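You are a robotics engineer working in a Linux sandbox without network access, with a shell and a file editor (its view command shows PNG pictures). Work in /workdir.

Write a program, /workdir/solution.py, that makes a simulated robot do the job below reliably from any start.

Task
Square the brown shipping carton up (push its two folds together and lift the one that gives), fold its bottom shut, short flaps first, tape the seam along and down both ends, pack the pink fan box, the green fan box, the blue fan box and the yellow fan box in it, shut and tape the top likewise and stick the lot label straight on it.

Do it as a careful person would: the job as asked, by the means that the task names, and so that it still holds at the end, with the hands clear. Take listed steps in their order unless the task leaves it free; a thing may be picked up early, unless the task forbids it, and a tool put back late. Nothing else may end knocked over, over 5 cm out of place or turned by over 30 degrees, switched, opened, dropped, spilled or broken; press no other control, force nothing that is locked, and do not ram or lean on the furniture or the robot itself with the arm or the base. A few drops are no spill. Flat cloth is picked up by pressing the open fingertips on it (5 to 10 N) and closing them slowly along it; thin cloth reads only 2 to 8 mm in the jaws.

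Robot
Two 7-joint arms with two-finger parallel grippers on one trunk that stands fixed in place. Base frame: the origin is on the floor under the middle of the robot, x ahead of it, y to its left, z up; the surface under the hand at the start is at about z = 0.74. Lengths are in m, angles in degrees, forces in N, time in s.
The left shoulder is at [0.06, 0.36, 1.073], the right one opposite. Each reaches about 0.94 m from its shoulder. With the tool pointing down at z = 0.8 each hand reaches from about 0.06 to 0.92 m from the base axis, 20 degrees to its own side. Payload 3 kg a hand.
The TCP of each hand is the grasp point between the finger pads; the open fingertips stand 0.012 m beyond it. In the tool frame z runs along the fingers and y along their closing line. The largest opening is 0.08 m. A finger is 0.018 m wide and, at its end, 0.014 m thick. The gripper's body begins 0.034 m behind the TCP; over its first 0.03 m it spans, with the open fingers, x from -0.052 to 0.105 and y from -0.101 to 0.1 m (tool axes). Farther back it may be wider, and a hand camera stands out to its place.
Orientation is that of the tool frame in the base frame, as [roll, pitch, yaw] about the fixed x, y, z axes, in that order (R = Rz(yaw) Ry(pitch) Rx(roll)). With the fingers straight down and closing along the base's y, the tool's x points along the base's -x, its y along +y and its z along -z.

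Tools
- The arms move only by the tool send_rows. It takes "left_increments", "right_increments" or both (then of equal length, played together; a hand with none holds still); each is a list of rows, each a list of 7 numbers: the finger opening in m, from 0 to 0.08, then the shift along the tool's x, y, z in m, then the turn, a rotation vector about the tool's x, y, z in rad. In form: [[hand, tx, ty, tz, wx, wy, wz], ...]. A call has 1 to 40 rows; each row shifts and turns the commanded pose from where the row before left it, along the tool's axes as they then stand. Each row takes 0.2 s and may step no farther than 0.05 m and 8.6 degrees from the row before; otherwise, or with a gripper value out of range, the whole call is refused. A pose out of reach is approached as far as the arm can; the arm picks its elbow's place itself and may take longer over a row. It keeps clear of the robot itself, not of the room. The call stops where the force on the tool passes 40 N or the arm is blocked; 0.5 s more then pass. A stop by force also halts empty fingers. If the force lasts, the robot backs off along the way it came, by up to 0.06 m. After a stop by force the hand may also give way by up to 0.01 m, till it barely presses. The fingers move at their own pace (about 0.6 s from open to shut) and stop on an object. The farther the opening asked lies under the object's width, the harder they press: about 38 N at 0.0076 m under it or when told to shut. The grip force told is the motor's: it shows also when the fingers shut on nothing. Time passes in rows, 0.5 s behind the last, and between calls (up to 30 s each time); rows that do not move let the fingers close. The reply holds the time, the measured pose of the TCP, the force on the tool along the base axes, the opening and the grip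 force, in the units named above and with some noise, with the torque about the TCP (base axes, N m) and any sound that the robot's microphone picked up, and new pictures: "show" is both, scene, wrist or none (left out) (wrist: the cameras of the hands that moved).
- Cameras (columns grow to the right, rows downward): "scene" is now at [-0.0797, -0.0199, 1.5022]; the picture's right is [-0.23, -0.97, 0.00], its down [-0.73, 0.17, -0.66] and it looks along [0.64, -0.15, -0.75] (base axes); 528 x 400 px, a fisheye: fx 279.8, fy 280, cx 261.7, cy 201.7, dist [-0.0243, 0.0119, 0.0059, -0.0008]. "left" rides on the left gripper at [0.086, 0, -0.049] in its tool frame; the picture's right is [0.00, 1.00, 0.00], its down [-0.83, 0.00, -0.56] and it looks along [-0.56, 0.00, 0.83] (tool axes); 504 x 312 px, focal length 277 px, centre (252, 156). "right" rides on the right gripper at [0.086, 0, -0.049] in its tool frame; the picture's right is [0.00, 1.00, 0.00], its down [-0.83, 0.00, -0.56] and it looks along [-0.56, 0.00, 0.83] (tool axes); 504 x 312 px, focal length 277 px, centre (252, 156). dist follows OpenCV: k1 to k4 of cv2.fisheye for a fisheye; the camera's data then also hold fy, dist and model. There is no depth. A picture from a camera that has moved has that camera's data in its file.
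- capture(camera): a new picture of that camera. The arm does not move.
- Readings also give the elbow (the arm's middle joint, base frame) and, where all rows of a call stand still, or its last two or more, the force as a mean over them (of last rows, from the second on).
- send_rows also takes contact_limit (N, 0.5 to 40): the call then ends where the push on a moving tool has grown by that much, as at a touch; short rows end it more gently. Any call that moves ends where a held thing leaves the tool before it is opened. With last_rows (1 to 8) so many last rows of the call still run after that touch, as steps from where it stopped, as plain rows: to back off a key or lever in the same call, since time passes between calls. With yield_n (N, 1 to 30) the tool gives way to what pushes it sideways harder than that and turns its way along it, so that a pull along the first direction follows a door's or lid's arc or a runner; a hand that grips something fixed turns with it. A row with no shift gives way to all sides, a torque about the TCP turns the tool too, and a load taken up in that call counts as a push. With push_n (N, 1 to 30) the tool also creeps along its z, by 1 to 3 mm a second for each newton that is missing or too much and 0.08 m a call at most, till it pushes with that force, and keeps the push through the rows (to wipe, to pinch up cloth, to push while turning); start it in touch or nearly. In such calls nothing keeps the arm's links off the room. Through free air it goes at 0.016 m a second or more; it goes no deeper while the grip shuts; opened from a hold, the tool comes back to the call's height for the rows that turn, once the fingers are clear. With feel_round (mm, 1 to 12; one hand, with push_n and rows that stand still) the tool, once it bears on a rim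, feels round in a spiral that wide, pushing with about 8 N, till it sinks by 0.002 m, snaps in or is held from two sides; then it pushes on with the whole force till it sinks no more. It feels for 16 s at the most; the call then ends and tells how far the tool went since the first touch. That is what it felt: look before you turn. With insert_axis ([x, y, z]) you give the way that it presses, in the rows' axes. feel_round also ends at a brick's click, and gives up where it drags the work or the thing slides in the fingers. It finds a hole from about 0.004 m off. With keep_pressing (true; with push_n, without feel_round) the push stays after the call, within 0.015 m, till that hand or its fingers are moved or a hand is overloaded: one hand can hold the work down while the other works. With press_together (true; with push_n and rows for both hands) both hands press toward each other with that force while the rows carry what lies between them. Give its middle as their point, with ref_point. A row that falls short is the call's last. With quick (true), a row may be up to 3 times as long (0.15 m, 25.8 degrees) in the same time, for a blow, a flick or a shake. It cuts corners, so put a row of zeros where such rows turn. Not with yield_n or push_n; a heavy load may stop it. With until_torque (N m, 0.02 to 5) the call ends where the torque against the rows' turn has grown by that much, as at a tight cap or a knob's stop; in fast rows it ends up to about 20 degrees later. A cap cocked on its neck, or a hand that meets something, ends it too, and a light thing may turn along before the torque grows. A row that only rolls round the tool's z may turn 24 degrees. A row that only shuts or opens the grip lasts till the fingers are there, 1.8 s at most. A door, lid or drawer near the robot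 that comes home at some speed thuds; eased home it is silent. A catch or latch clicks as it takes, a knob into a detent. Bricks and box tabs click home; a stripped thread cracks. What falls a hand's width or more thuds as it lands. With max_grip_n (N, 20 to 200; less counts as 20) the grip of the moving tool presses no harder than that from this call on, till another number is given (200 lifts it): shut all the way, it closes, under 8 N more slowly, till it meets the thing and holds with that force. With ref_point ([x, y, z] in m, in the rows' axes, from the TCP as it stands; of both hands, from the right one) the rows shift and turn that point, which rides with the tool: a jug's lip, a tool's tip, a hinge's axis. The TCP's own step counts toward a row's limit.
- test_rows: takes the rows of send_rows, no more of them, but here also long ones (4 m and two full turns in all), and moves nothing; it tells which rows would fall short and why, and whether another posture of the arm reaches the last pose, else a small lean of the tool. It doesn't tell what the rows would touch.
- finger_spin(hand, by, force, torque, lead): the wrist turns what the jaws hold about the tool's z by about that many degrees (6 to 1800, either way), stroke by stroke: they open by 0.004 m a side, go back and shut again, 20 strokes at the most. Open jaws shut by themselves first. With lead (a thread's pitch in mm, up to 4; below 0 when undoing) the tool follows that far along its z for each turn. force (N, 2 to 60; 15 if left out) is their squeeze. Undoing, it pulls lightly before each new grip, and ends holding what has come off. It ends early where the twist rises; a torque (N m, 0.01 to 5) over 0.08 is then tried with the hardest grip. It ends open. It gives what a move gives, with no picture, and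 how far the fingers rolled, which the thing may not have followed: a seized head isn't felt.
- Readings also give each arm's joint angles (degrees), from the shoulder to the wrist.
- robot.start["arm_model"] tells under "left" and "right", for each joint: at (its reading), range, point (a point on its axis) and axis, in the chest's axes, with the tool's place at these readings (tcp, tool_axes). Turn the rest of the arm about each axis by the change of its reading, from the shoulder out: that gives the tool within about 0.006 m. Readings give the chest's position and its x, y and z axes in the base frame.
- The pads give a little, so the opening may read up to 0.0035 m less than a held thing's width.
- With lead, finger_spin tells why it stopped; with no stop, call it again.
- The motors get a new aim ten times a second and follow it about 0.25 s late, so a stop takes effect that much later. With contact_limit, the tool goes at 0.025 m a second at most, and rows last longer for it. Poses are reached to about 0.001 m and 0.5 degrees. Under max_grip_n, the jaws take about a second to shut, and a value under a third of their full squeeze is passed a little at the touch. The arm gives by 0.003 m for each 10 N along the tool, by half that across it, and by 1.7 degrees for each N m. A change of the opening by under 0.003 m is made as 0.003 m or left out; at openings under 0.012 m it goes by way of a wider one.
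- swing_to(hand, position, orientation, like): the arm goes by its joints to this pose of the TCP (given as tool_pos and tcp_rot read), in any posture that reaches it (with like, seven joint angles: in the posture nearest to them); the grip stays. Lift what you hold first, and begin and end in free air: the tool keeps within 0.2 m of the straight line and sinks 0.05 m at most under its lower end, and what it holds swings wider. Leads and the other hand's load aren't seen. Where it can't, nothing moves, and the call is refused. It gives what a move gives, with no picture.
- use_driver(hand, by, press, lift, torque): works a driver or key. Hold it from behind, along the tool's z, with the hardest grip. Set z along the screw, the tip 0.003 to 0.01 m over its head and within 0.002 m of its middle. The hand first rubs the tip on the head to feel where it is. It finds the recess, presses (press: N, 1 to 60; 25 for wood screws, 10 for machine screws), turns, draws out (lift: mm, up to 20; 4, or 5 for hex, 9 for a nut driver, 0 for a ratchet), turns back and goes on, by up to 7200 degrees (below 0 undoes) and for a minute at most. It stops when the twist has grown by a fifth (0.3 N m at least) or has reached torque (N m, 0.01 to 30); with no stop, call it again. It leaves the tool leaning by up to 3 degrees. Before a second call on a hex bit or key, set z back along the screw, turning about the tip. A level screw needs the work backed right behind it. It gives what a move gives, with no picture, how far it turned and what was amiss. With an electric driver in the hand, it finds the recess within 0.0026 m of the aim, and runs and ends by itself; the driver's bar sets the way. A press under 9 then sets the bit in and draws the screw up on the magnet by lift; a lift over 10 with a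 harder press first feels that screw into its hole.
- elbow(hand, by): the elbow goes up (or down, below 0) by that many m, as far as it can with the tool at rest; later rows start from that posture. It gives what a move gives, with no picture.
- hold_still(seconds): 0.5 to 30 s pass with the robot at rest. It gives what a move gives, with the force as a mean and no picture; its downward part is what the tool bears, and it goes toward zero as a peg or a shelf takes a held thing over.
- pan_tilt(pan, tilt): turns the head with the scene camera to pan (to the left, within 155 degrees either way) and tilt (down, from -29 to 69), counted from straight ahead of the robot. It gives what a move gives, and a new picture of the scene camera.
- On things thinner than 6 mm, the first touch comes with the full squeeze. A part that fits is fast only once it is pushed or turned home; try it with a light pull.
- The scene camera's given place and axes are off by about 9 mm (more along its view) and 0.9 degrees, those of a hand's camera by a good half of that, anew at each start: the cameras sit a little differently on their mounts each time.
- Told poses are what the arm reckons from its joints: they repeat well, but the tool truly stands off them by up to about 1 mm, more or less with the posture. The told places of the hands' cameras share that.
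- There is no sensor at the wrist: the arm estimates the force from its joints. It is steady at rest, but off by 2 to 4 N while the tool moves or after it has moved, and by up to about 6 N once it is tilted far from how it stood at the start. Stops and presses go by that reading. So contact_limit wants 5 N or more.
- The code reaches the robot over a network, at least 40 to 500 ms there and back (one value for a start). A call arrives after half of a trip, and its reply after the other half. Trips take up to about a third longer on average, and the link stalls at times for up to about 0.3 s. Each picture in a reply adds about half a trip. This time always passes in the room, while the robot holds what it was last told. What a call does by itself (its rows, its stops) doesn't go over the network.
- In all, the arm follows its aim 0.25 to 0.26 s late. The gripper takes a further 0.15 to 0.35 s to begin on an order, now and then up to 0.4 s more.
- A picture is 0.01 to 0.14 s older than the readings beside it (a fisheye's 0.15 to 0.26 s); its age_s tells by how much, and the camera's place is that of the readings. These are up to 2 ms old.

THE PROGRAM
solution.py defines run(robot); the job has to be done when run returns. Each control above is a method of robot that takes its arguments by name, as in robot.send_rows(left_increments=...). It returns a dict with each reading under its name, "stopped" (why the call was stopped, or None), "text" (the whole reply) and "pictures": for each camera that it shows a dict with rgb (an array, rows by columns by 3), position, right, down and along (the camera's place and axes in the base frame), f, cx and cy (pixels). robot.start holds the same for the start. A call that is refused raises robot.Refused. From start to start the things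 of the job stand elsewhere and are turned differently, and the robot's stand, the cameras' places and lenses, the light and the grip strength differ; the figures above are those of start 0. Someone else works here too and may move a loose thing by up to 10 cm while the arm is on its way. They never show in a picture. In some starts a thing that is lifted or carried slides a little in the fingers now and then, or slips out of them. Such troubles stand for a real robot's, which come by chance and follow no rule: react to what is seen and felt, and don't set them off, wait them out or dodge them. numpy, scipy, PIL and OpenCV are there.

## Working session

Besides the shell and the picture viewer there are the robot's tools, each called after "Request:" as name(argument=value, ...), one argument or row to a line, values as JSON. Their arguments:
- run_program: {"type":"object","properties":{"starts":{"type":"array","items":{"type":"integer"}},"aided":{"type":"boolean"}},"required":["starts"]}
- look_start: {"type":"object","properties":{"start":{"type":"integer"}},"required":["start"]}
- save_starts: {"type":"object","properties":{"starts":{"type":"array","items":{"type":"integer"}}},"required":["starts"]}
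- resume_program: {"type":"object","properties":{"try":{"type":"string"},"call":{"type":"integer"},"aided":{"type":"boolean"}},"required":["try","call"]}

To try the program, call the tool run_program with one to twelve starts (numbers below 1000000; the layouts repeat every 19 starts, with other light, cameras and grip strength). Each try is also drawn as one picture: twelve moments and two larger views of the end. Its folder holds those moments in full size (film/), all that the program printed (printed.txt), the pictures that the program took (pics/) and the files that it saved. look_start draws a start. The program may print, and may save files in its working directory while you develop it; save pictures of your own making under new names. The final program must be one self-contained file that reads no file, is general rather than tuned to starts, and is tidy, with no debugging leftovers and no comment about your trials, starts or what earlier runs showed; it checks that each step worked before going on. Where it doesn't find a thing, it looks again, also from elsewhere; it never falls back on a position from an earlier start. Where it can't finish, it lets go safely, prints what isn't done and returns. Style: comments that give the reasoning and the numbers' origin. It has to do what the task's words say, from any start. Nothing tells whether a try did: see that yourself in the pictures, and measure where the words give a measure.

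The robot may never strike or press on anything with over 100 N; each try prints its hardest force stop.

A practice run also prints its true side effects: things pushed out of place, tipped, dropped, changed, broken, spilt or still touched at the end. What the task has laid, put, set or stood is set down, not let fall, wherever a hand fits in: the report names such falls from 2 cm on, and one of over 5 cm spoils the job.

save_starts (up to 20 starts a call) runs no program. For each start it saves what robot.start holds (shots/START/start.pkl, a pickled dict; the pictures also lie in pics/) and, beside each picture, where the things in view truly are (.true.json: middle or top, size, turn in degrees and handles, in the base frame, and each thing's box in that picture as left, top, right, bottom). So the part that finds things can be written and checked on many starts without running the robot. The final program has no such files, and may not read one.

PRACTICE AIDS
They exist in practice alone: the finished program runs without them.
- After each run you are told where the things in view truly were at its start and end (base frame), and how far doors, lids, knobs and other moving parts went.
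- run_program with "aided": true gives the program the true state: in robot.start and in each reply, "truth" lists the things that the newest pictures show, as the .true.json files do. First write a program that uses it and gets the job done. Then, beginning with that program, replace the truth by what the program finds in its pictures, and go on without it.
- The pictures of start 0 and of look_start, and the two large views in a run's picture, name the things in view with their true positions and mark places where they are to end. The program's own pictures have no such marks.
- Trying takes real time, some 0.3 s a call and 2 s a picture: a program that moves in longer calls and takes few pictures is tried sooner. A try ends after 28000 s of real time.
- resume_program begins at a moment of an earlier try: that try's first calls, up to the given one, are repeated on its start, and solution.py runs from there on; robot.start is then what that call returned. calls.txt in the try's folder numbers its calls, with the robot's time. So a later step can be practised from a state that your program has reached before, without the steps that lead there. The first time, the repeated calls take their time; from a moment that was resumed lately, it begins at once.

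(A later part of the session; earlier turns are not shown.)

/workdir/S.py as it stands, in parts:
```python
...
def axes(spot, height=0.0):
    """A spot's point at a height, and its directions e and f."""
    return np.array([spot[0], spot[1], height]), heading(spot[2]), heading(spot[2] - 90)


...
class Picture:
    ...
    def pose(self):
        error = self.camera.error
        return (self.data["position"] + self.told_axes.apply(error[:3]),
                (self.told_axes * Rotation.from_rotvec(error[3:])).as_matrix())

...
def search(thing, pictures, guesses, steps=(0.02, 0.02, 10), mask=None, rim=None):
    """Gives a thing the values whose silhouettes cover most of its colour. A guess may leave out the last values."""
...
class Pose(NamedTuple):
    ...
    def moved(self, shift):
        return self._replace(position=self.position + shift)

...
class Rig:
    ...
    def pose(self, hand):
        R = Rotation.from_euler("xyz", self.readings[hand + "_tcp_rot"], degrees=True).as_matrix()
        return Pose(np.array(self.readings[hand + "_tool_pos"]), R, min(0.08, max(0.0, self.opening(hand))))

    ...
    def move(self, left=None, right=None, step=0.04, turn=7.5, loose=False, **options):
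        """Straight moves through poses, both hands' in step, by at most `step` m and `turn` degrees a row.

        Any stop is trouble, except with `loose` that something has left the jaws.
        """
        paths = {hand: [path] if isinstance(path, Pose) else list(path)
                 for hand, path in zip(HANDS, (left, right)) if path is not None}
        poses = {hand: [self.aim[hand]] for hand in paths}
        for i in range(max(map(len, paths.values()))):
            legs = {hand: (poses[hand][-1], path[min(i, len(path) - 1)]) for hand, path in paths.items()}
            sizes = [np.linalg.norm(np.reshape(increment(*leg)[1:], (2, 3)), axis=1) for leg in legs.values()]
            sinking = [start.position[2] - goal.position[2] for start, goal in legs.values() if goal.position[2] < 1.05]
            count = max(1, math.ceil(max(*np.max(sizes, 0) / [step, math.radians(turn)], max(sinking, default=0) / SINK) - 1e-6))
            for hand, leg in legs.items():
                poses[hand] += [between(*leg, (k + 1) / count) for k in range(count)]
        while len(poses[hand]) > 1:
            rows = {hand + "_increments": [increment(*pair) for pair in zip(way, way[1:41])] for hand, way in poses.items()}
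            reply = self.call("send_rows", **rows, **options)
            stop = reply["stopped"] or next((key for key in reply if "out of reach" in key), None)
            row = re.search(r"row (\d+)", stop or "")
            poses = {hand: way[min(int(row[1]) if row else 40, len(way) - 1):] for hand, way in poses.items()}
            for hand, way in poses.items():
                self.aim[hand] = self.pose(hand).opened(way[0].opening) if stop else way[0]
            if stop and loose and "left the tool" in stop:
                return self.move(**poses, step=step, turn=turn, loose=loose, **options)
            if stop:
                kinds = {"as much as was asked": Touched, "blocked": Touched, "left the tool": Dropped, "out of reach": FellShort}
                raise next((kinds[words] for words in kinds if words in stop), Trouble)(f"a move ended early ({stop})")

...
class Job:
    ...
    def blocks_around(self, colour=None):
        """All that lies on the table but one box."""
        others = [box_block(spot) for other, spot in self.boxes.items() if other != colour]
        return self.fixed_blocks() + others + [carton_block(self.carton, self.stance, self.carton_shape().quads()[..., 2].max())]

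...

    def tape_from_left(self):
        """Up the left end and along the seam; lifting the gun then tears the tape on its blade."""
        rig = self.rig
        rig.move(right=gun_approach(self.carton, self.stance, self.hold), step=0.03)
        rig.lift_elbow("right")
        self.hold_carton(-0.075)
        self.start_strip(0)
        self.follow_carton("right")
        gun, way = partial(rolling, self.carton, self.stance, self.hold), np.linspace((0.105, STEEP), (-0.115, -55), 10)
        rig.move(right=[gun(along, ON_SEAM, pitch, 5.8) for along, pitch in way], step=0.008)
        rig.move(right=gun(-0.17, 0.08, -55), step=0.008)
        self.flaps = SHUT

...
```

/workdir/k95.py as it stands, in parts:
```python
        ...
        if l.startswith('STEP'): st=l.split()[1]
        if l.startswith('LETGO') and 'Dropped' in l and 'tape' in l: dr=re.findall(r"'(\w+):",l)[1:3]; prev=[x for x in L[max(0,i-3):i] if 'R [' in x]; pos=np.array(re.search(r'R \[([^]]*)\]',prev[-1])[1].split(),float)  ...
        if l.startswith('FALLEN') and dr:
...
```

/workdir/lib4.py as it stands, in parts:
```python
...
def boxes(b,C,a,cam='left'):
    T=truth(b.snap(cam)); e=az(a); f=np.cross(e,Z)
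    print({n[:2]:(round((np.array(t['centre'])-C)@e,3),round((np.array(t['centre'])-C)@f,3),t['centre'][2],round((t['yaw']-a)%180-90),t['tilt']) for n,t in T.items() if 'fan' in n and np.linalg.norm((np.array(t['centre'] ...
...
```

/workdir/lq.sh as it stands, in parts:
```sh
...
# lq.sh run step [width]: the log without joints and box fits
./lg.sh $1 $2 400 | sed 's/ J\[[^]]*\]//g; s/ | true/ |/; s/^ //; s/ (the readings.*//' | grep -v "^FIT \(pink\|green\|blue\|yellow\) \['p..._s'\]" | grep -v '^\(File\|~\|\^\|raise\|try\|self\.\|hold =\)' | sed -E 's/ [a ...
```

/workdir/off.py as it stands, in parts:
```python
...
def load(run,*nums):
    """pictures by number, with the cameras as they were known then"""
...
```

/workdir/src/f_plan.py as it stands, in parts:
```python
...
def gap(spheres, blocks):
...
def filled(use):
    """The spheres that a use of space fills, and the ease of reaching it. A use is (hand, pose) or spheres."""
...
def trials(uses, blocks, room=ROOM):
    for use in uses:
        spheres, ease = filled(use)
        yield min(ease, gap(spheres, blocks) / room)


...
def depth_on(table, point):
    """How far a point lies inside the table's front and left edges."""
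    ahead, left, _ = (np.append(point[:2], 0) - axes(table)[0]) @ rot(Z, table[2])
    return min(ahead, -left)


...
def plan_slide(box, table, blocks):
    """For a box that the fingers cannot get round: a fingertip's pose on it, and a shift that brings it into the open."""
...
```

View /workdir/v/a.png

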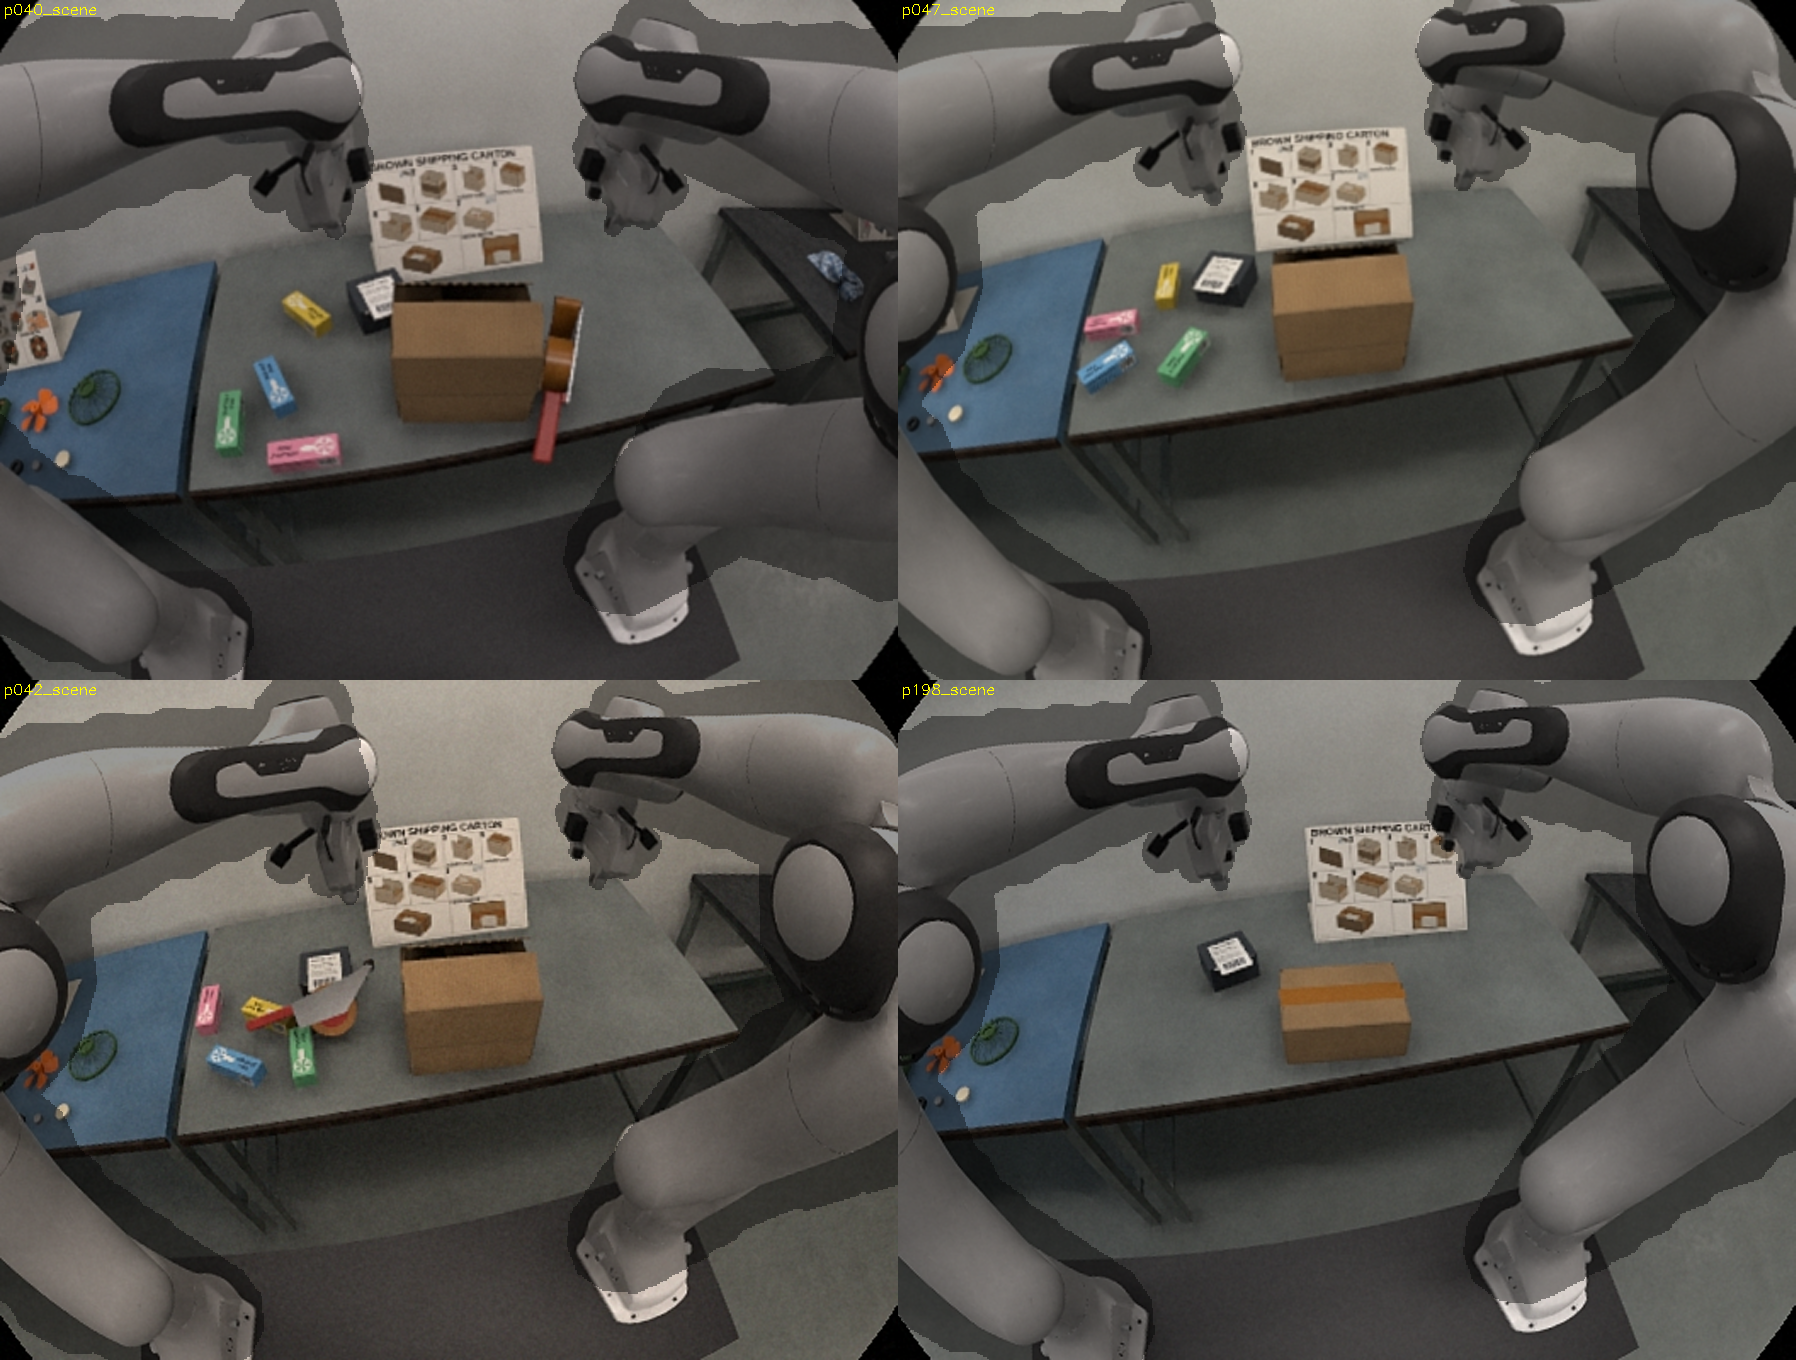

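```bash
cd /workdir && cat > k121.py <<'E'
from off import *
import re,sys
seen=set()
for f in sorted(glob.glob('runs/1[0-9][0-9]_*/log.txt')):
    if int(f[5:8])<int(sys.argv[1]): continue
    L=open(f).read().splitlines(); dr=None; sp=glob.glob(f.replace('log.txt','state[2-9].pkl'))
    if not sp: continue
    d=pickle.load(open(sp[0],'rb'))[1][1]
    for i,l in enumerate(L):
        if l.startswith('STEP'): st=l.split()[1]
        if l.startswith('LETGO') and 'Dropped' in l and ('tape' in l or 'purpose' in l):
            dr=re.findall(r"'(\w+:\d+)",l)[1:3]; prev=[x for x in L[max(0,i-3):i] if 'R [' in x]; pos=np.array(re.search(r'R \[([^]]*)\]',prev[-1])[1].split(),float) if prev else np.zeros(3)
            j7=re.findall(r'J\[([^]]*)\]',prev[-1])[-1].split()[-1] if prev else ''; row=re.search(r'row (\d+)',l)
        if l.startswith('FALLEN') and dr:
            m=re.search(r'true \[([^]]*)\] .* (\S+) (\S+)$',l); w=d['work']; mm,e,ff=axes(w)
            s='%s st%s %s r%s j7 %s | hand along %.2f depth %.2f z %.2f | seam depth %.2f'%(f[5:-8],st,' '.join(dr).replace('tape_from_','').replace(' move:577',''),row and row[1],j7,(pos-mm)@e,depth_on(d['table'],pos),pos[2],depth_on(d['table'],w))
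            if m: p=np.array(m[1].split(','),float); print(s,'| gun along %.2f depth %.2f'%((p-mm)@e,depth_on(d['table'],p)),'yaw',m[2],'tilt',m[3])
            else: print(s,'| LOST')
            dr=None
E
python k121.py 100; sed -n '/^GUN/,/^def find_gun/p' src/d_things.py | head -30; grep -n "ROLL\b" src/d_things.py | head -3; sed -n '/^def depth_on/,/^def flat_rims/p;/^def spots_near/,/^def drag_uses/p' src/f_plan.py
```

```text
114_start41 st5 measure_hold:2060 move:544 r7 j7  | hand along 0.12 depth -0.32 z 0.00 | seam depth 0.15 | gun along -0.14 depth 0.22 yaw -2.0 tilt 176
119_start61 st5 left:2193 move:544 r5 j7 -38 | hand along -0.31 depth 0.17 z 1.17 | seam depth 0.11 | gun along -0.16 depth 0.17 yaw -10.0 tilt 176
119_start63 st5 measure_hold:2106 carry:1577 r11 j7 -52 | hand along -0.30 depth 0.22 z 1.25 | seam depth 0.11 | gun along -0.18 depth 0.18 yaw -15.0 tilt 176
119_start64 st5 measure_hold:2106 carry:1577 r12 j7 -55 | hand along -0.27 depth 0.26 z 1.25 | seam depth 0.15 | gun along -0.13 depth 0.20 yaw -15.0 tilt 176
125_start63 st5 return_gun:2137 carry:1593 r4 j7 -46 | hand along -0.31 depth 0.30 z 1.07 | seam depth 0.11 | gun along -0.15 depth 0.27 yaw -52.0 tilt 176
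125_start64 st5 measure_hold:2123 carry:1593 r9 j7 -62 | hand along -0.27 depth 0.26 z 1.06 | seam depth 0.15 | gun along -0.26 depth 0.18 yaw -23.0 tilt 90
125_start64 st14 right:2222 move:544 r7 j7 -32 | hand along -0.30 depth 0.16 z 1.13 | seam depth 0.15 | gun along -0.20 depth 0.05 yaw -10.0 tilt 90
125_start88 st5 pick_gun:2074 rNone j7 -16 | hand along -0.47 depth 0.16 z 0.83 | seam depth 0.13 | gun along -0.45 depth 0.27 yaw -17.0 tilt 0
125_start88 st5 right:2222 move:544 r9 j7 15 | hand along -0.30 depth 0.15 z 1.20 | seam depth 0.13 | gun along -0.23 depth 0.05 yaw -30.0 tilt 90
127_start24 st5 right:2297 move:544 r10 j7 -102 | hand along -0.26 depth 0.22 z 1.08 | seam depth 0.11 | gun along -0.28 depth 0.04 yaw -17.0 tilt 90
127_start50 st5 left:2283 move:544 r6 j7 -28 | hand along -0.30 depth 0.14 z 1.21 | seam depth 0.11 | gun along -0.33 depth 0.06 yaw -1.0 tilt 0
127_start88 st5 right:2304 move:544 r16 j7 -163 | hand along -0.22 depth 0.17 z 1.17 | seam depth 0.13 | gun along -0.46 depth 0.12 yaw 75.0 tilt 90
127_start92 st5 right:2304 move:544 r28 j7 -140 | hand along -0.29 depth 0.22 z 1.08 | seam depth 0.11 | gun along -0.46 depth 0.10 yaw 52.0 tilt 90
128_start102 st14 measure_hold:2217 carry:1660 r8 j7 -58 | hand along -0.28 depth 0.26 z 1.06 | seam depth 0.15 | gun along -0.27 depth 0.19 yaw -12.0 tilt 90
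128_start102 st14 left:2304 move:548 r6 j7 -26 | hand along -0.30 depth 0.15 z 1.14 | seam depth 0.15 | gun along -0.17 depth 0.06 yaw -17.0 tilt 90
128_start110 st5 pick_gun:2142 rNone j7 -53 | hand along -0.42 depth 0.18 z 0.89 | seam depth 0.11 | gun along -0.36 depth 0.26 yaw 23.0 tilt 0
128_start110 st14 measure_hold:2217 carry:1660 r14 j7 -56 | hand along -0.27 depth 0.22 z 1.13 | seam depth 0.11 | gun along -0.13 depth 0.19 yaw 10.0 tilt 176
128_start42 st14 left:2304 move:548 r5 j7 -31 | hand along -0.31 depth 0.14 z 1.14 | seam depth 0.11 | gun along -0.21 depth 0.17 yaw -17.0 tilt 176
128_start88 st14 measure_hold:2217 carry:1660 r7 j7 -46 | hand along -0.36 depth 0.28 z 1.06 | seam depth 0.13 | gun along -0.33 depth 0.23 yaw -30.0 tilt 90
131_start102 st5 left:2268 move:548 r4 j7 -37 | hand along -0.30 depth 0.22 z 1.15 | seam depth 0.17 | gun along -0.16 depth 0.23 yaw -12.0 tilt 176
131_start110 st5 right:2289 move:548 r25 j7 -158 | hand along -0.29 depth 0.25 z 1.08 | seam depth 0.13 | gun along -0.47 depth 0.24 yaw 99.0 tilt 90
131_start114 st5 left:2268 move:548 r12 j7 -16 | hand along -0.29 depth 0.09 z 1.25 | seam depth 0.15 | gun along -0.18 depth 0.12 yaw -133.0 tilt 90
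131_start42 st5 measure_hold:2182 fly:1626 r5 j7 -61 | hand along -0.32 depth 0.24 z 1.06 | seam depth 0.13 | gun along -0.29 depth 0.15 yaw -10.0 tilt 90
131_start42 st5 right:2289 move:548 r23 j7 -176 | hand along -0.29 depth 0.25 z 1.08 | seam depth 0.13 | gun along -0.45 depth 0.10 yaw 74.0 tilt 176
132_start133 st14 measure_hold:2221 carry:1672 r6 j7 -65 | hand along -0.30 depth 0.22 z 1.08 | seam depth 0.15 | gun along -0.16 depth 0.13 yaw -16.0 tilt 177
132_start136 st14 right:2325 move:567 r8 j7 -92 | hand along -0.27 depth 0.26 z 1.08 | seam depth 0.15 | gun along -0.27 depth 0.09 yaw -8.0 tilt 90
132_start137 st5 pick_gun:2158 rNone j7 -35 | hand along -0.35 depth 0.18 z 0.94 | seam depth 0.13 | gun along -0.38 depth 0.22 yaw 12.0 tilt 0
140_start153 st5 left:2336 r8 j7 -18 | hand along -0.31 depth 0.18 z 1.24 | seam depth 0.15 | gun along -0.17 depth 0.08 yaw -25.0 tilt 90
140_start154 st5 right:2352 r10 j7 -178 | hand along -0.18 depth 0.11 z 1.19 | seam depth 0.11 | gun along -0.40 depth 0.25 yaw 79.0 tilt 0
140_start158 st5 left:2339 start_strip:2324 r17 j7 22 | hand along 0.08 depth 0.14 z 1.21 | seam depth 0.13 | LOST
140_start160 st5 right:2357 r31 j7 -102 | hand along -0.27 depth 0.22 z 1.08 | seam depth 0.15 | gun along -0.34 depth 0.04 yaw 11.0 tilt 90
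140_start161 st5 left:2339 start_strip:2323 r9 j7 32 | hand along 0.16 depth 0.15 z 1.20 | seam depth 0.13 | gun along 0.32 depth 0.23 yaw -85.0 tilt 127
140_start170 st5 right:2354 start_strip:2324 r17 j7 -163 | hand along -0.13 depth 0.12 z 1.16 | seam depth 0.13 | gun along -0.40 depth 0.03 yaw 38.0 tilt 90
140_start170 st14 right:2350 r14 j7 -128 | hand along -0.29 depth 0.17 z 1.08 | seam depth 0.13 | gun along -0.46 depth 0.08 yaw 27.0 tilt 0
140_start170 st14 right:2357 r28 j7 -99 | hand along -0.28 depth 0.17 z 1.08 | seam depth 0.13 | LOST
GUN = np.concatenate([cuboid((-0.152, -0.0258, -0.015), (-0.0265, -0.0062, 0.015)), drum(*ROLL[:2], 0.054, -0.024, 0.024),
                      [[(0.084, 0.035, -0.024), (0.084, 0.035, 0.024), (0.131, -0.056, 0.024), (0.131, -0.056, -0.024)]]])
GUN_Z = 0.769
# Handle and hub are red. The steel side plate, which the gun lies on, hides most of the roll from below.
HUB = drum(*ROLL[:2], 0.035, 0.024, 0.024)[24::2]
PLATE = np.array([[(-0.038, -0.033, -0.029), (-0.038, 0.022, -0.029), (0.068, 0.022, -0.029), (0.15, -0.055, -0.029)]])


def lying(colour, quads, spot=(0, 0, 0)):
    return Thing(colour, lambda values: place(quads, values), spot)


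def carried(colour, quads, pose, holding, values, spread):
    """A thing in a hand; `holding(values)` gives the hand's pose in the thing's own frame."""
    def shape(values):
        hand = holding(values)
        return (quads - hand.position) @ hand.R @ pose.R.T + pose.position

    return Thing(colour, shape, values, spread)


class Stance(NamedTuple):
    """How the made-up carton stands: on a long wall or not, the height of its middle, and if the lower end is shut."""
    on_wall: bool
    height: float
    shut: bool


TUBE, BOTTOM_UP = Stance(True, 0.8285, False), Stance(False, 0.8765, False)
ON_SIDE, UPRIGHT = Stance(True, 0.8285, True), Stance(False, 0.792, True)
26:ROLL = np.array([0.036, 0.0105, 0])
27:GUN = np.concatenate([cuboid((-0.152, -0.0258, -0.015), (-0.0265, -0.0062, 0.015)), drum(*ROLL[:2], 0.054, -0.024, 0.024),
31:HUB = drum(*ROLL[:2], 0.035, 0.024, 0.024)[24::2]
def depth_on(table, point):
    """How far a point lies inside the table's front and left edges."""
    ahead, left, _ = (np.append(point[:2], 0) - axes(table)[0]) @ rot(Z, table[2])
    return min(ahead, -left)


def turn_uses(turn, start, goal, tilt):
    first, last = turn_grips(turn, start, goal)
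    for hand, side in SIDE.items():
        for half in (0.118, 0.145):
            yield hand, at_end(side, last, goal[2], 0, half, tilt)
            yield hand, at_end(side, first, start[2], -90, half)
        yield hand, at_end(side, np.append(last[:2], CLEAR_Z), goal[2], 0, 0.19)
        yield hand, at_end(side, np.append(first[:2], CLEAR_Z), start[2], -90, 0.19)
    for stance, spot in ((turn.before, start), (turn.after, goal)):
        yield rims(made_up(stance, spot).quads())


def work_uses(work):
    """The outermost poses of all that is done at the work spot, but for the label."""
    strayed = work + STRAY * heading(bearing(work - SHOULDER["left"]))  # packing takes the left arm's whole length
    for side, spot in ((-1, strayed), (-1, work), (1, work)):
        yield "left", inside(spot, 0.783, side * 0.027, roll=side * 13, opening=0.066)
        yield "left", inside(spot, 0.88, side * 0.014, roll=side * 13, opening=0.066)
    yield "left", inside(work, 1.0, 0)
    for turn, following in zip(TURNS[::-1], TURNS[-2::-1]):
        yield from turn_uses(turn, landing(following, work), landing(turn, work), turn.tilt)
    for hand, side in SIDE.items():
        yield hand, at_corner(side, work, 0.024, -0.008, 0.023, -43, 0.02)
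        yield hand, at_corner(side, work, 0.024, 0.004, 0.045, -7, 0.064, True)
        yield hand, at_corner(side, work, -0.015, 0.05, 0.023, -25)
        yield hand, on_short_flap(side, work, -0.02, 0.17)
        for stance in LEVELS:
            yield hand, on_long_flap(side, work, stance, 0, off=0.02).moved(Z * 0.1)
            yield hand, on_long_flap(side, work, stance, 84, 0.047)
    yield from showing(work).items()
    for stance in LEVELS:
        for pose in (holding(work, stance, -0.075, 90), holding(work, stance, 0.06, 90), standing_by(work, stance)):
            yield "left", pose
        for pose in gun_approach(work, stance, NOMINAL_HOLD) + gun_turning(work, NOMINAL_HOLD):
            yield "right", pose
        yield "right", rolling(work, stance, NOMINAL_HOLD, -0.114, ON_SEAM, -55)
        for turn in (0, 180):
            for pose in up_the_end(shifted(work, 0, 0, turn), stance, NOMINAL_HOLD, 30)[1::4]:
                yield "right", pose


def nose_use(work):
    """The gun's nose and roll where the top strips begin."""
    middle, e, _ = axes(work, LEVELS[UPRIGHT][2] - CLIMB[0][0])
    return np.array([(*(middle + side * e * out + Z * up), radius) for side in (1, -1)
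                     for out, up, radius in ((0.17, 0.02, 0.04), (0.22, 0.1, 0.056))])


def flat_rims(spot):
def spots_near(spot, table, depths, lefts, headings, per_degree):
    """Spots at some depths on the table, the nearest to a wished one first."""
    spots = [np.array([table[0] + depth - (y - table[1]) * math.tan(math.radians(table[2])), y, angle])
             for depth in depths for y in lefts for angle in headings]
    return sorted(spots, key=lambda other: np.linalg.norm((other - spot) * [1, 1, per_degree]))


def plan_work(table, label, blocks):
    """Where the carton is folded, packed and taped.

    Turned a little to the right, both arms reach round it best; but the gun, 0.2 from its middle, should be well over the table.
    """
    def tried(work):
        yield (depth_on(table, work) - 0.089) / 0.02
        yield gap(nose_use(work), feeder_blocks(label)) / ROOM
        yield from trials(work_uses(work), blocks)

    spots = spots_near((0.52, -0.2, 70), table, np.arange(0.11, 0.22, 0.02), np.arange(-0.26, -0.03, 0.02), range(65, 91, 5), 0.005)
    # Left of -0.15, the left upper arm would pass through the upright while its hand holds the flaps.
    spots.sort(key=lambda work: (work[1] > -0.15, max(0, math.ceil((0.1 - depth_on(table, shifted(work, -0.2))) / 0.02))))
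    return best_of(spots, tried, "the work")


def drag_uses(start, goal, offset):
```

```bash
cd /workdir && grep -n "draw_along" runs/140_start155/log.txt | sed 's/(the readings.*//' | cut -c1-200; cat > k122.py <<'E'
from off import *
d=pickle.load(open('runs/140_start155/state1.pkl','rb'))[1][1]
j=Job.__new__(Job); j.__dict__.update(d); j.stance=None
print(d['boxes'], d['label'], d['carton'])
b=j.blocks_around('green'); pose,shift=plan_slide(j.boxes['green'],j.table,b); print(pose,shift)
print(list(trials([("left", pose), ("left", pose.moved(shift))], b, 0.008)))
for i,bl in enumerate(b): print(i,gap(filled(('left',pose))[0],[bl]))
E
python k122.py; sed -n 1,95p src/f_plan.py; sed -n '/^def hand_spheres/,/^def /p' src/a_base.py; grep -n "^HAND" -A8 src/a_base.py
```

```text
53:  63.9 swing draw_along>fly:1683 L [0.602 0.102 1.1  ] F[1 1 0] o0.080 J[ 17   1  10 117  -9  49  32]   
54:  70.0 send_ draw_along>fly:1685 L [0.602 0.102 0.814] F[0 0 0] o0.000 J[ 23  30   0 124 -27  14  49]   
55:  72.9 send_ move_box>draw_along:1881 L [0.602 0.103 0.794] F[ 0 -1  2] o0.000 J[ 24  33  -1 123 -27  12  50]   STOP stopped in row 10 (left hand): the force on the tool passed its limit at 47 N 
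73:  100.2 swing draw_along>fly:1683 L [0.602 0.102 1.1  ] F[ 0 -1  0] o0.080 J[ 19   1   8 117  -9  49  32]   
74:  106.4 send_ draw_along>fly:1685 L [0.603 0.102 0.815] F[ 0 -1  1] o0.000 J[ 24  30   0 124 -25  14  48]   
75:  109.2 send_ move_box>draw_along:1881 L [0.603 0.103 0.792] F[ 0  0 -1] o0.007 J[ 25  33  -1 123 -26  12  49]   STOP stopped in row 10 (left hand): the force on the tool passed its limit at 40 N 
93:  135.7 swing draw_along>fly:1683 L [0.602 0.102 1.1  ] F[0 0 0] o0.080 J[-52   6  80 117 -17  50  37]   
94:  141.9 send_ draw_along>fly:1685 L [0.602 0.103 0.815] F[ 0  0 -1] o0.000 J[-15  38  39 119 -66  29  73]   
95:  144.8 send_ move_box>draw_along:1881 L [0.602 0.103 0.792] F[0 0 1] o0.000 J[-13  41  36 118 -69  28  75]   STOP stopped in row 10 (left hand): the force on the tool changed by as much as was ask
96:  146.3 send_ move_box>draw_along:1882 L [0.605 0.117 0.792] F[-2  2  6] o0.010 J[-14  40  36 119 -69  27  74]   STOP stopped in row 4 (left hand): the force on the tool passed its limit at 44 N 
114:  174.8 swing draw_along>fly:1683 L [0.602 0.104 1.1  ] F[0 0 0] o0.080 J[-52   6  81 117 -17  50  37]   
115:  181.0 send_ draw_along>fly:1685 L [0.603 0.104 0.814] F[-1  0  0] o0.000 J[-15  38  38 119 -66  29  73]   
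116:  183.8 send_ move_box>draw_along:1881 L [0.603 0.104 0.792] F[-2  1  2] o0.000 J[-14  41  37 118 -69  29  76]   STOP stopped in row 10 (left hand): the force on the tool changed by as much as was
117:  185.3 send_ move_box>draw_along:1882 L [0.605 0.114 0.792] F[1 0 0] o0.010 J[-15  41  37 118 -69  28  74]   STOP stopped in row 4 (left hand): the force on the tool passed its limit at 51 N 
{'pink': array([0.4355, 0.0881, 3.1501]), 'green': array([ 0.5964,  0.1024, 81.5232]), 'blue': array([  0.5078,   0.2083, -77.4013]), 'yellow': array([  0.6459,   0.3088, -29.7875])} [0.6824 0.0775 6.0829] [ 0.5078 -0.1961 87.4011]
Pose(position=array([0.5964, 0.1024, 0.787 ]), R=array([[-1.,  0.,  0.],
       [-0.,  1.,  0.],
       [ 0.,  0., -1.]]), opening=0.0) [-0.0122  0.0689  0.    ]
[np.float64(1.098094778319139), np.float64(2.0065988298803603)]
0 0.020152927095634408
1 0.008784758226553113
2 0.19176736090672866
3 0.20822398052169916
4 0.23063674914298268
5 0.2536894857842292
6 0.27723231589209074
7 0.547261567238767
8 0.44079837519493675
9 0.45918682263472294
10 0.03627747204052535
11 0.046622016472062364
12 0.10033017060172794
13 0.06878242223401898


# ---------------------------------------------------------------- planning where to work
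# A `block` (spot, low corner, high corner) is something to keep clear of. A trial gives a score: 1 or more is at ease,
# 0 or less is impossible.

ROOM, MARGIN = 0.012, 8  # distance from things and from a joint's limit that count as at ease
STRAY = 0.025  # a carton that is farther than this from the work spot is carried back


def feeder_blocks(label):
    return [(label, (-0.028, -0.062, TABLE), (0.087, 0.062, LABEL_Z)), (label, (*-LABEL_HALF, 0.808), (*LABEL_HALF, LABEL_Z))]


def leaflet_blocks(leaflet):
    return [(leaflet, (0.026 * i, -0.21, TABLE), (0.2, 0.21, TABLE + 0.053 * (i + 1))) for i in range(5)]


def gun_blocks(gun):
    return [(gun, (-0.153, -0.028, TABLE), (0, -0.004, 0.785)), (gun, (-0.02, -0.045, TABLE), (0.092, 0.066, 0.798)),
            (gun, (0.06, -0.064, TABLE), (0.156, 0.02, 0.798))]


def table_block(table):
    return table, (0, -TABLE_WIDTH, 0.7), (1, 0, TABLE - 0.002)


def box_block(box):
    return box, (*-BOX_HALF[:2], TABLE), (*BOX_HALF[:2], TABLE + 2 * BOX_HALF[2])


def carton_block(spot, stance, top=None):
    if stance is None:
        return spot, (-FLAT_HALF_LENGTH, -FLAT_HALF_WIDTH, TABLE), (FLAT_HALF_LENGTH, FLAT_HALF_WIDTH, TABLE + 0.013)
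    half_width = HALF_WALL + FLAP if stance.on_wall else HALF_WIDTH
    top = top or stance.height + (HALF_WIDTH if stance.on_wall else HALF_WALL + FLAP)
    return spot, (-HALF_LENGTH, -half_width, TABLE), (HALF_LENGTH, half_width, top)


def gap(spheres, blocks):
    least = 1.0
    for spot, low, high in blocks:
        local = (spheres[:, :3] - [spot[0], spot[1], 0]) @ rot(Z, spot[2])
        beyond = np.maximum(low - local, local - high)
        least = min(least, (np.linalg.norm(np.maximum(beyond, 0), axis=1) + np.minimum(beyond.max(1), 0) - spheres[:, 3]).min())
    return least


def rims(quads):
    """Points along the edges of quads, as spheres without size."""
    points = quads[:, :, None] + (np.roll(quads, -1, 1) - quads)[:, :, None] * np.arange(8)[:, None] / 8
    return np.pad(points.reshape(-1, 3), ((0, 0), (0, 1)))


def filled(use):
    """The spheres that a use of space fills, and the ease of reaching it. A use is (hand, pose) or spheres."""
    if isinstance(use, np.ndarray):
        return use, 1
    hand, pose = use
    joints, margin = posture(hand, pose.position, pose.R)
    spheres = hand_spheres(pose.position, pose.R, 0.08 if pose.opening is None else pose.opening)
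    # With the hand's back nearer than 0.29 to the shoulder's axis, the elbow folds to its limit on the way down.
    ease = min(margin / MARGIN, (math.dist(pose.carrying(-TOOL_LENGTH * Z)[:2], SHOULDER[hand][:2]) - 0.28) / 0.02)
    return spheres if joints is None else np.concatenate([spheres, arm_spheres(hand, joints)]), ease


def trials(uses, blocks, room=ROOM):
    for use in uses:
        spheres, ease = filled(use)
        yield min(ease, gap(spheres, blocks) / room)


class NoRoom(Trouble):
    """No candidate passes its trials."""


def best_of(candidates, tried, what, least=0.0):
    """The first candidate that is at ease in all its trials, or else the one whose worst trial is best."""
    best, best_score = None, least
    for candidate in candidates:
        score = 1
        for trial in tried(candidate):
            score = min(score, trial)
            if score <= best_score:
                break
        else:
            best, best_score = candidate, score
            if score == 1:
                break
    if best is None:
        raise NoRoom(f"there is no room for {what}")
    return best


def depth_on(table, point):
def hand_spheres(position, R, opening):
    """Spheres (x, y, z, radius) that fill a hand: its body, the block and the camera on it, and the fingers."""
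    spheres = [(x, y, z, 0.018) for x in (-0.014, 0.014) for y in np.linspace(-0.084, 0.084, 7) for z in (-0.052, -0.082)]
    spheres += [(-0.034, y, -0.062, 0.019) for y in (-0.015, 0.015)] + [(0.048, 0, -0.066, 0.018), (0.084, 0, -0.052, 0.026)]
    spheres += [(0, side * (opening / 2 + radius), z, radius) for side in (1, -1)
                for z, radius in ((0.004, 0.008), (-0.008, 0.009), (-0.023, 0.012))]
    spheres = np.array(spheres)
    return np.column_stack([position + spheres[:, :3] @ R.T, spheres[:, 3]])


def postures(hand, position, R):
21:HANDS = ("left", "right")
22-SIDE = {"left": 1, "right": -1}
23-
24-
25-class Trouble(Exception):
26-    """A step did not come out as it should."""
27-
28-
29-# ---------------------------------------------------------------- geometry
```

```bash
cd /workdir && ls; grep -h "slide_box\|move_box>" runs/13[0-2]*/log.txt runs/12[5-9]*/log.txt | grep -v "pick_box\|set_box\|swing" | sed 's/(the readings.*//' | cut -c1-170 | head -30; grep -l "def slide_box" runs/*/*.py *.py 2>/dev/null | tail -3
```

```text
L.py
S.py
aik.py
col.py
dbg.py
dev.py
dry.py
e1.py
e10.py
e100.py
e101.py
e102.py
e103.py
e104.py
e11.py
e12.py
e13.py
e130.py
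e131.py
e14.py
e15.py
e16.py
e17.py
e18.py
e19.py
e2.py
e20.py
e21.py
e22.py
e23.py
e24.py
e25.py
e26.py
e2_turn.py
e3.py
e4.py
e5.py
e6.py
e7.py
e8.py
e9.py
ed.py
edge.py
ex.py
gl.sh
k1.py
k10.py
k100.py
k101.py
k102.py
k103.py
k104.py
k105.py
k106.py
k107.py
k108.py
k109.py
k11.py
k110.py
k12.py
k120.py
k121.py
k122.py
k13.py
k14.py
k15.py
k16.py
k17.py
k18.py
k19.py
k2.py
k20.py
k21.py
k22.py
k23.py
k24.py
k25.py
k26.py
k27.py
k28.py
k29.py
k3.py
k30.py
k31.py
k32.py
k33.py
k34.py
k35.py
k36.py
k37.py
k38.py
k39.py
k4.py
k40.py
k41.py
k42.py
k43.py
k44.py
k45.py
k46.py
k47.py
k48.py
k49.py
k5.py
k50.py
k51.py
k6.py
k60.py
k61.py
k62.py
k63.py
k64.py
k65.py
k66.py
k67.py
k7.py
k70.py
k71.py
k72.py
k73.py
k74.py
k75.py
k76.py
k77.py
k78.py
k79.py
k8.py
k80.py
k81.py
k82.py
k83.py
k84.py
k85.py
k86.py
k87.py
k88.py
k89.py
k9.py
k90.py
k91.py
k92.py
k93.py
k94.py
k95.py
k96.py
kin.py
last.sh
lay.py
lay0.pkl
lg.sh
lib0.py
lib1.py
lib2.py
lib3.py
lib4.py
lib5.py
lint.py
lq.sh
lt.sh
lv.sh
mk.sh
mont.py
off.py
p1.py
p2.py
p3.py
p4.py
pics
runs
shots
solution.py
src
src_bak131
st.sh
start0
tile.py
v
viz.py
works.pkl
works_old.pkl
x1.py
x10.py
x11.py
x12.py
x13.py
x14.py
x2.py
x3.py
x4.py
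x5.py
x6.py
x7.py
x70.py
x71.py
x72.py
x73.py
x74.py
x75.py
x76.py
x77.py
x78.py
x79.py
x8.py
x80.py
x81.py
x82.py
x9.py
  992.6 send_ slide_box>fly:1626 L [0.815 0.071 0.806] F[ 4  3 -2] o0.000 J[22 61  0 66 -8 39 27]   
  994.1 send_ move_box>slide_box:1819 L [0.814 0.071 0.792] F[ 2  2 -1] o0.001 J[22 63  0 64 -8 39 27]   STOP stopped in row 5 (left hand): the force on the tool passed i
LETGO <run_path>.Trouble: a move ended early (stopped in row 5 (left hand): the force on the tool passed its limit at 40 N 
  1027.6 send_ slide_box>fly:1626 L [0.818 0.071 0.807] F[4 2 0] o0.000 J[22 62  0 64 -8 40 27]   
  1029.2 send_ move_box>slide_box:1819 L [0.818 0.071 0.792] F[2 3 4] o0.010 J[22 64  0 63 -8 39 27]   STOP stopped in row 5 (left hand): the force on the tool passed its
LETGO <run_path>.Trouble: a move ended early (stopped in row 5 (left hand): the force on the tool passed its limit at 40 N 
  1059.0 send_ slide_box>fly:1626 L [0.818 0.072 0.808] F[ 1  2 -2] o0.000 J[ 21  62   1  65 -10  40  29]   
  1062.5 send_ move_box>slide_box:1819 L [0.823 0.102 0.807] F[ 0  2 -2] o0.000 J[ 18  61   1  67 -10  38  26]   
LETGO <run_path>.NoRoom: there is no room for a finger on a fan box ['pack:2339', 'move_box:1834', 'slide_box:1817']
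LETGO <run_path>.NoRoom: there is no room for a finger on a fan box ['pack:2339', 'move_box:1834', 'slide_box:1817']
LETGO <run_path>.NoRoom: there is no room for a finger on a fan box ['pack:2339', 'move_box:1834', 'slide_box:1817']
LETGO <run_path>.NoRoom: there is no room for a finger on a fan box ['pack:2339', 'move_box:1834', 'slide_box:1817']
  61.0 send_ slide_box>fly:1661 L [0.603 0.102 0.804] F[-1 -1  0] o0.000 J[ 27  31  -3 124 -21  12  45]   
  63.4 send_ move_box>slide_box:1856 L [0.603 0.102 0.792] F[-1 -1  0] o0.007 J[ 28  33  -4 123 -22  11  45]   STOP stopped in row 8 (left hand): the force on the tool pa
  92.8 send_ slide_box>fly:1661 L [0.598 0.101 0.802] F[0 0 0] o0.000 J[ 24  32   2 116  -1  31  26]   
  94.9 send_ move_box>slide_box:1856 L [0.598 0.1   0.79 ] F[-3  2  6] o0.000 J[ 24  34   1 116  -1  30  26]   
  99.1 send_ move_box>slide_box:1857 L [0.586 0.17  0.806] F[ 1 -1 -2] o0.000 J[ 18  28   1 125   0  27  20]   
  87.0 send_ slide_box>fly:1661 L [0.625 0.094 0.803] F[1 0 1] o0.000 J[ 30  36  -5 110   5  35  22]   
  89.4 send_ move_box>slide_box:1856 L [0.626 0.094 0.79 ] F[-2  0  6] o0.000 J[ 30  38  -5 109   5  33  22]   
  92.2 send_ move_box>slide_box:1857 L [0.598 0.104 0.807] F[ 0  0 -1] o0.000 J[ 31  32  -5 117   5  32  22]   
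  898.5 send_ slide_box>fly:1582 L [0.63  0.205 0.807] F[-1  0  0] o0.000 J[  14   31    1  118    0   31 -105]   
  902.0 send_ move_box>slide_box:1774 L [0.654 0.224 0.808] F[-1  0 -2] o0.000 J[  14   33   -1  114    1   33 -108]   
  2028.8 send_ slide_box>fly:1582 L [0.856 0.218 0.806] F[-1  1  0] o0.000 J[ 10  65  -3  57  19  50 -62]   
  2030.3 send_ move_box>slide_box:1774 L [0.857 0.219 0.793] F[-1  1  0] o0.000 J[ 10  67  -3  56  19  49 -63]   STOP stopped in row 5 (left hand): the force on the tool 
LETGO <run_path>.Trouble: a move ended early (stopped in row 5 (left hand): the force on the tool passed its limit at 40 N 
  2061.5 send_ slide_box>fly:1582 L [0.855 0.22  0.808] F[-2  2  0] o0.000 J[ 10  64  -4  59  20  49 -63]   
  2065.8 send_ move_box>slide_box:1774 L [0.863 0.269 0.808] F[ 0  2 -2] o0.000 J[  6  66  -3  56  20  52 -66]   
  2082.8 send_ slide_box>fly:1582 L [0.857 0.222 0.807] F[-1  2  0] o0.000 J[ 10  65  -4  57  20  50 -63]   
  2086.3 send_ move_box>slide_box:1774 L [0.853 0.251 0.808] F[ 1  2 -2] o0.000 J[  8  62  -3  62  20  48 -66]   
  2103.2 send_ slide_box>fly:1582 L [0.854 0.223 0.806] F[-3  2 -1] o0.000 J[  9  64  -2  59  18  49 -63]   
runs/132_start150/solution.py
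k30.py
p4.py
```

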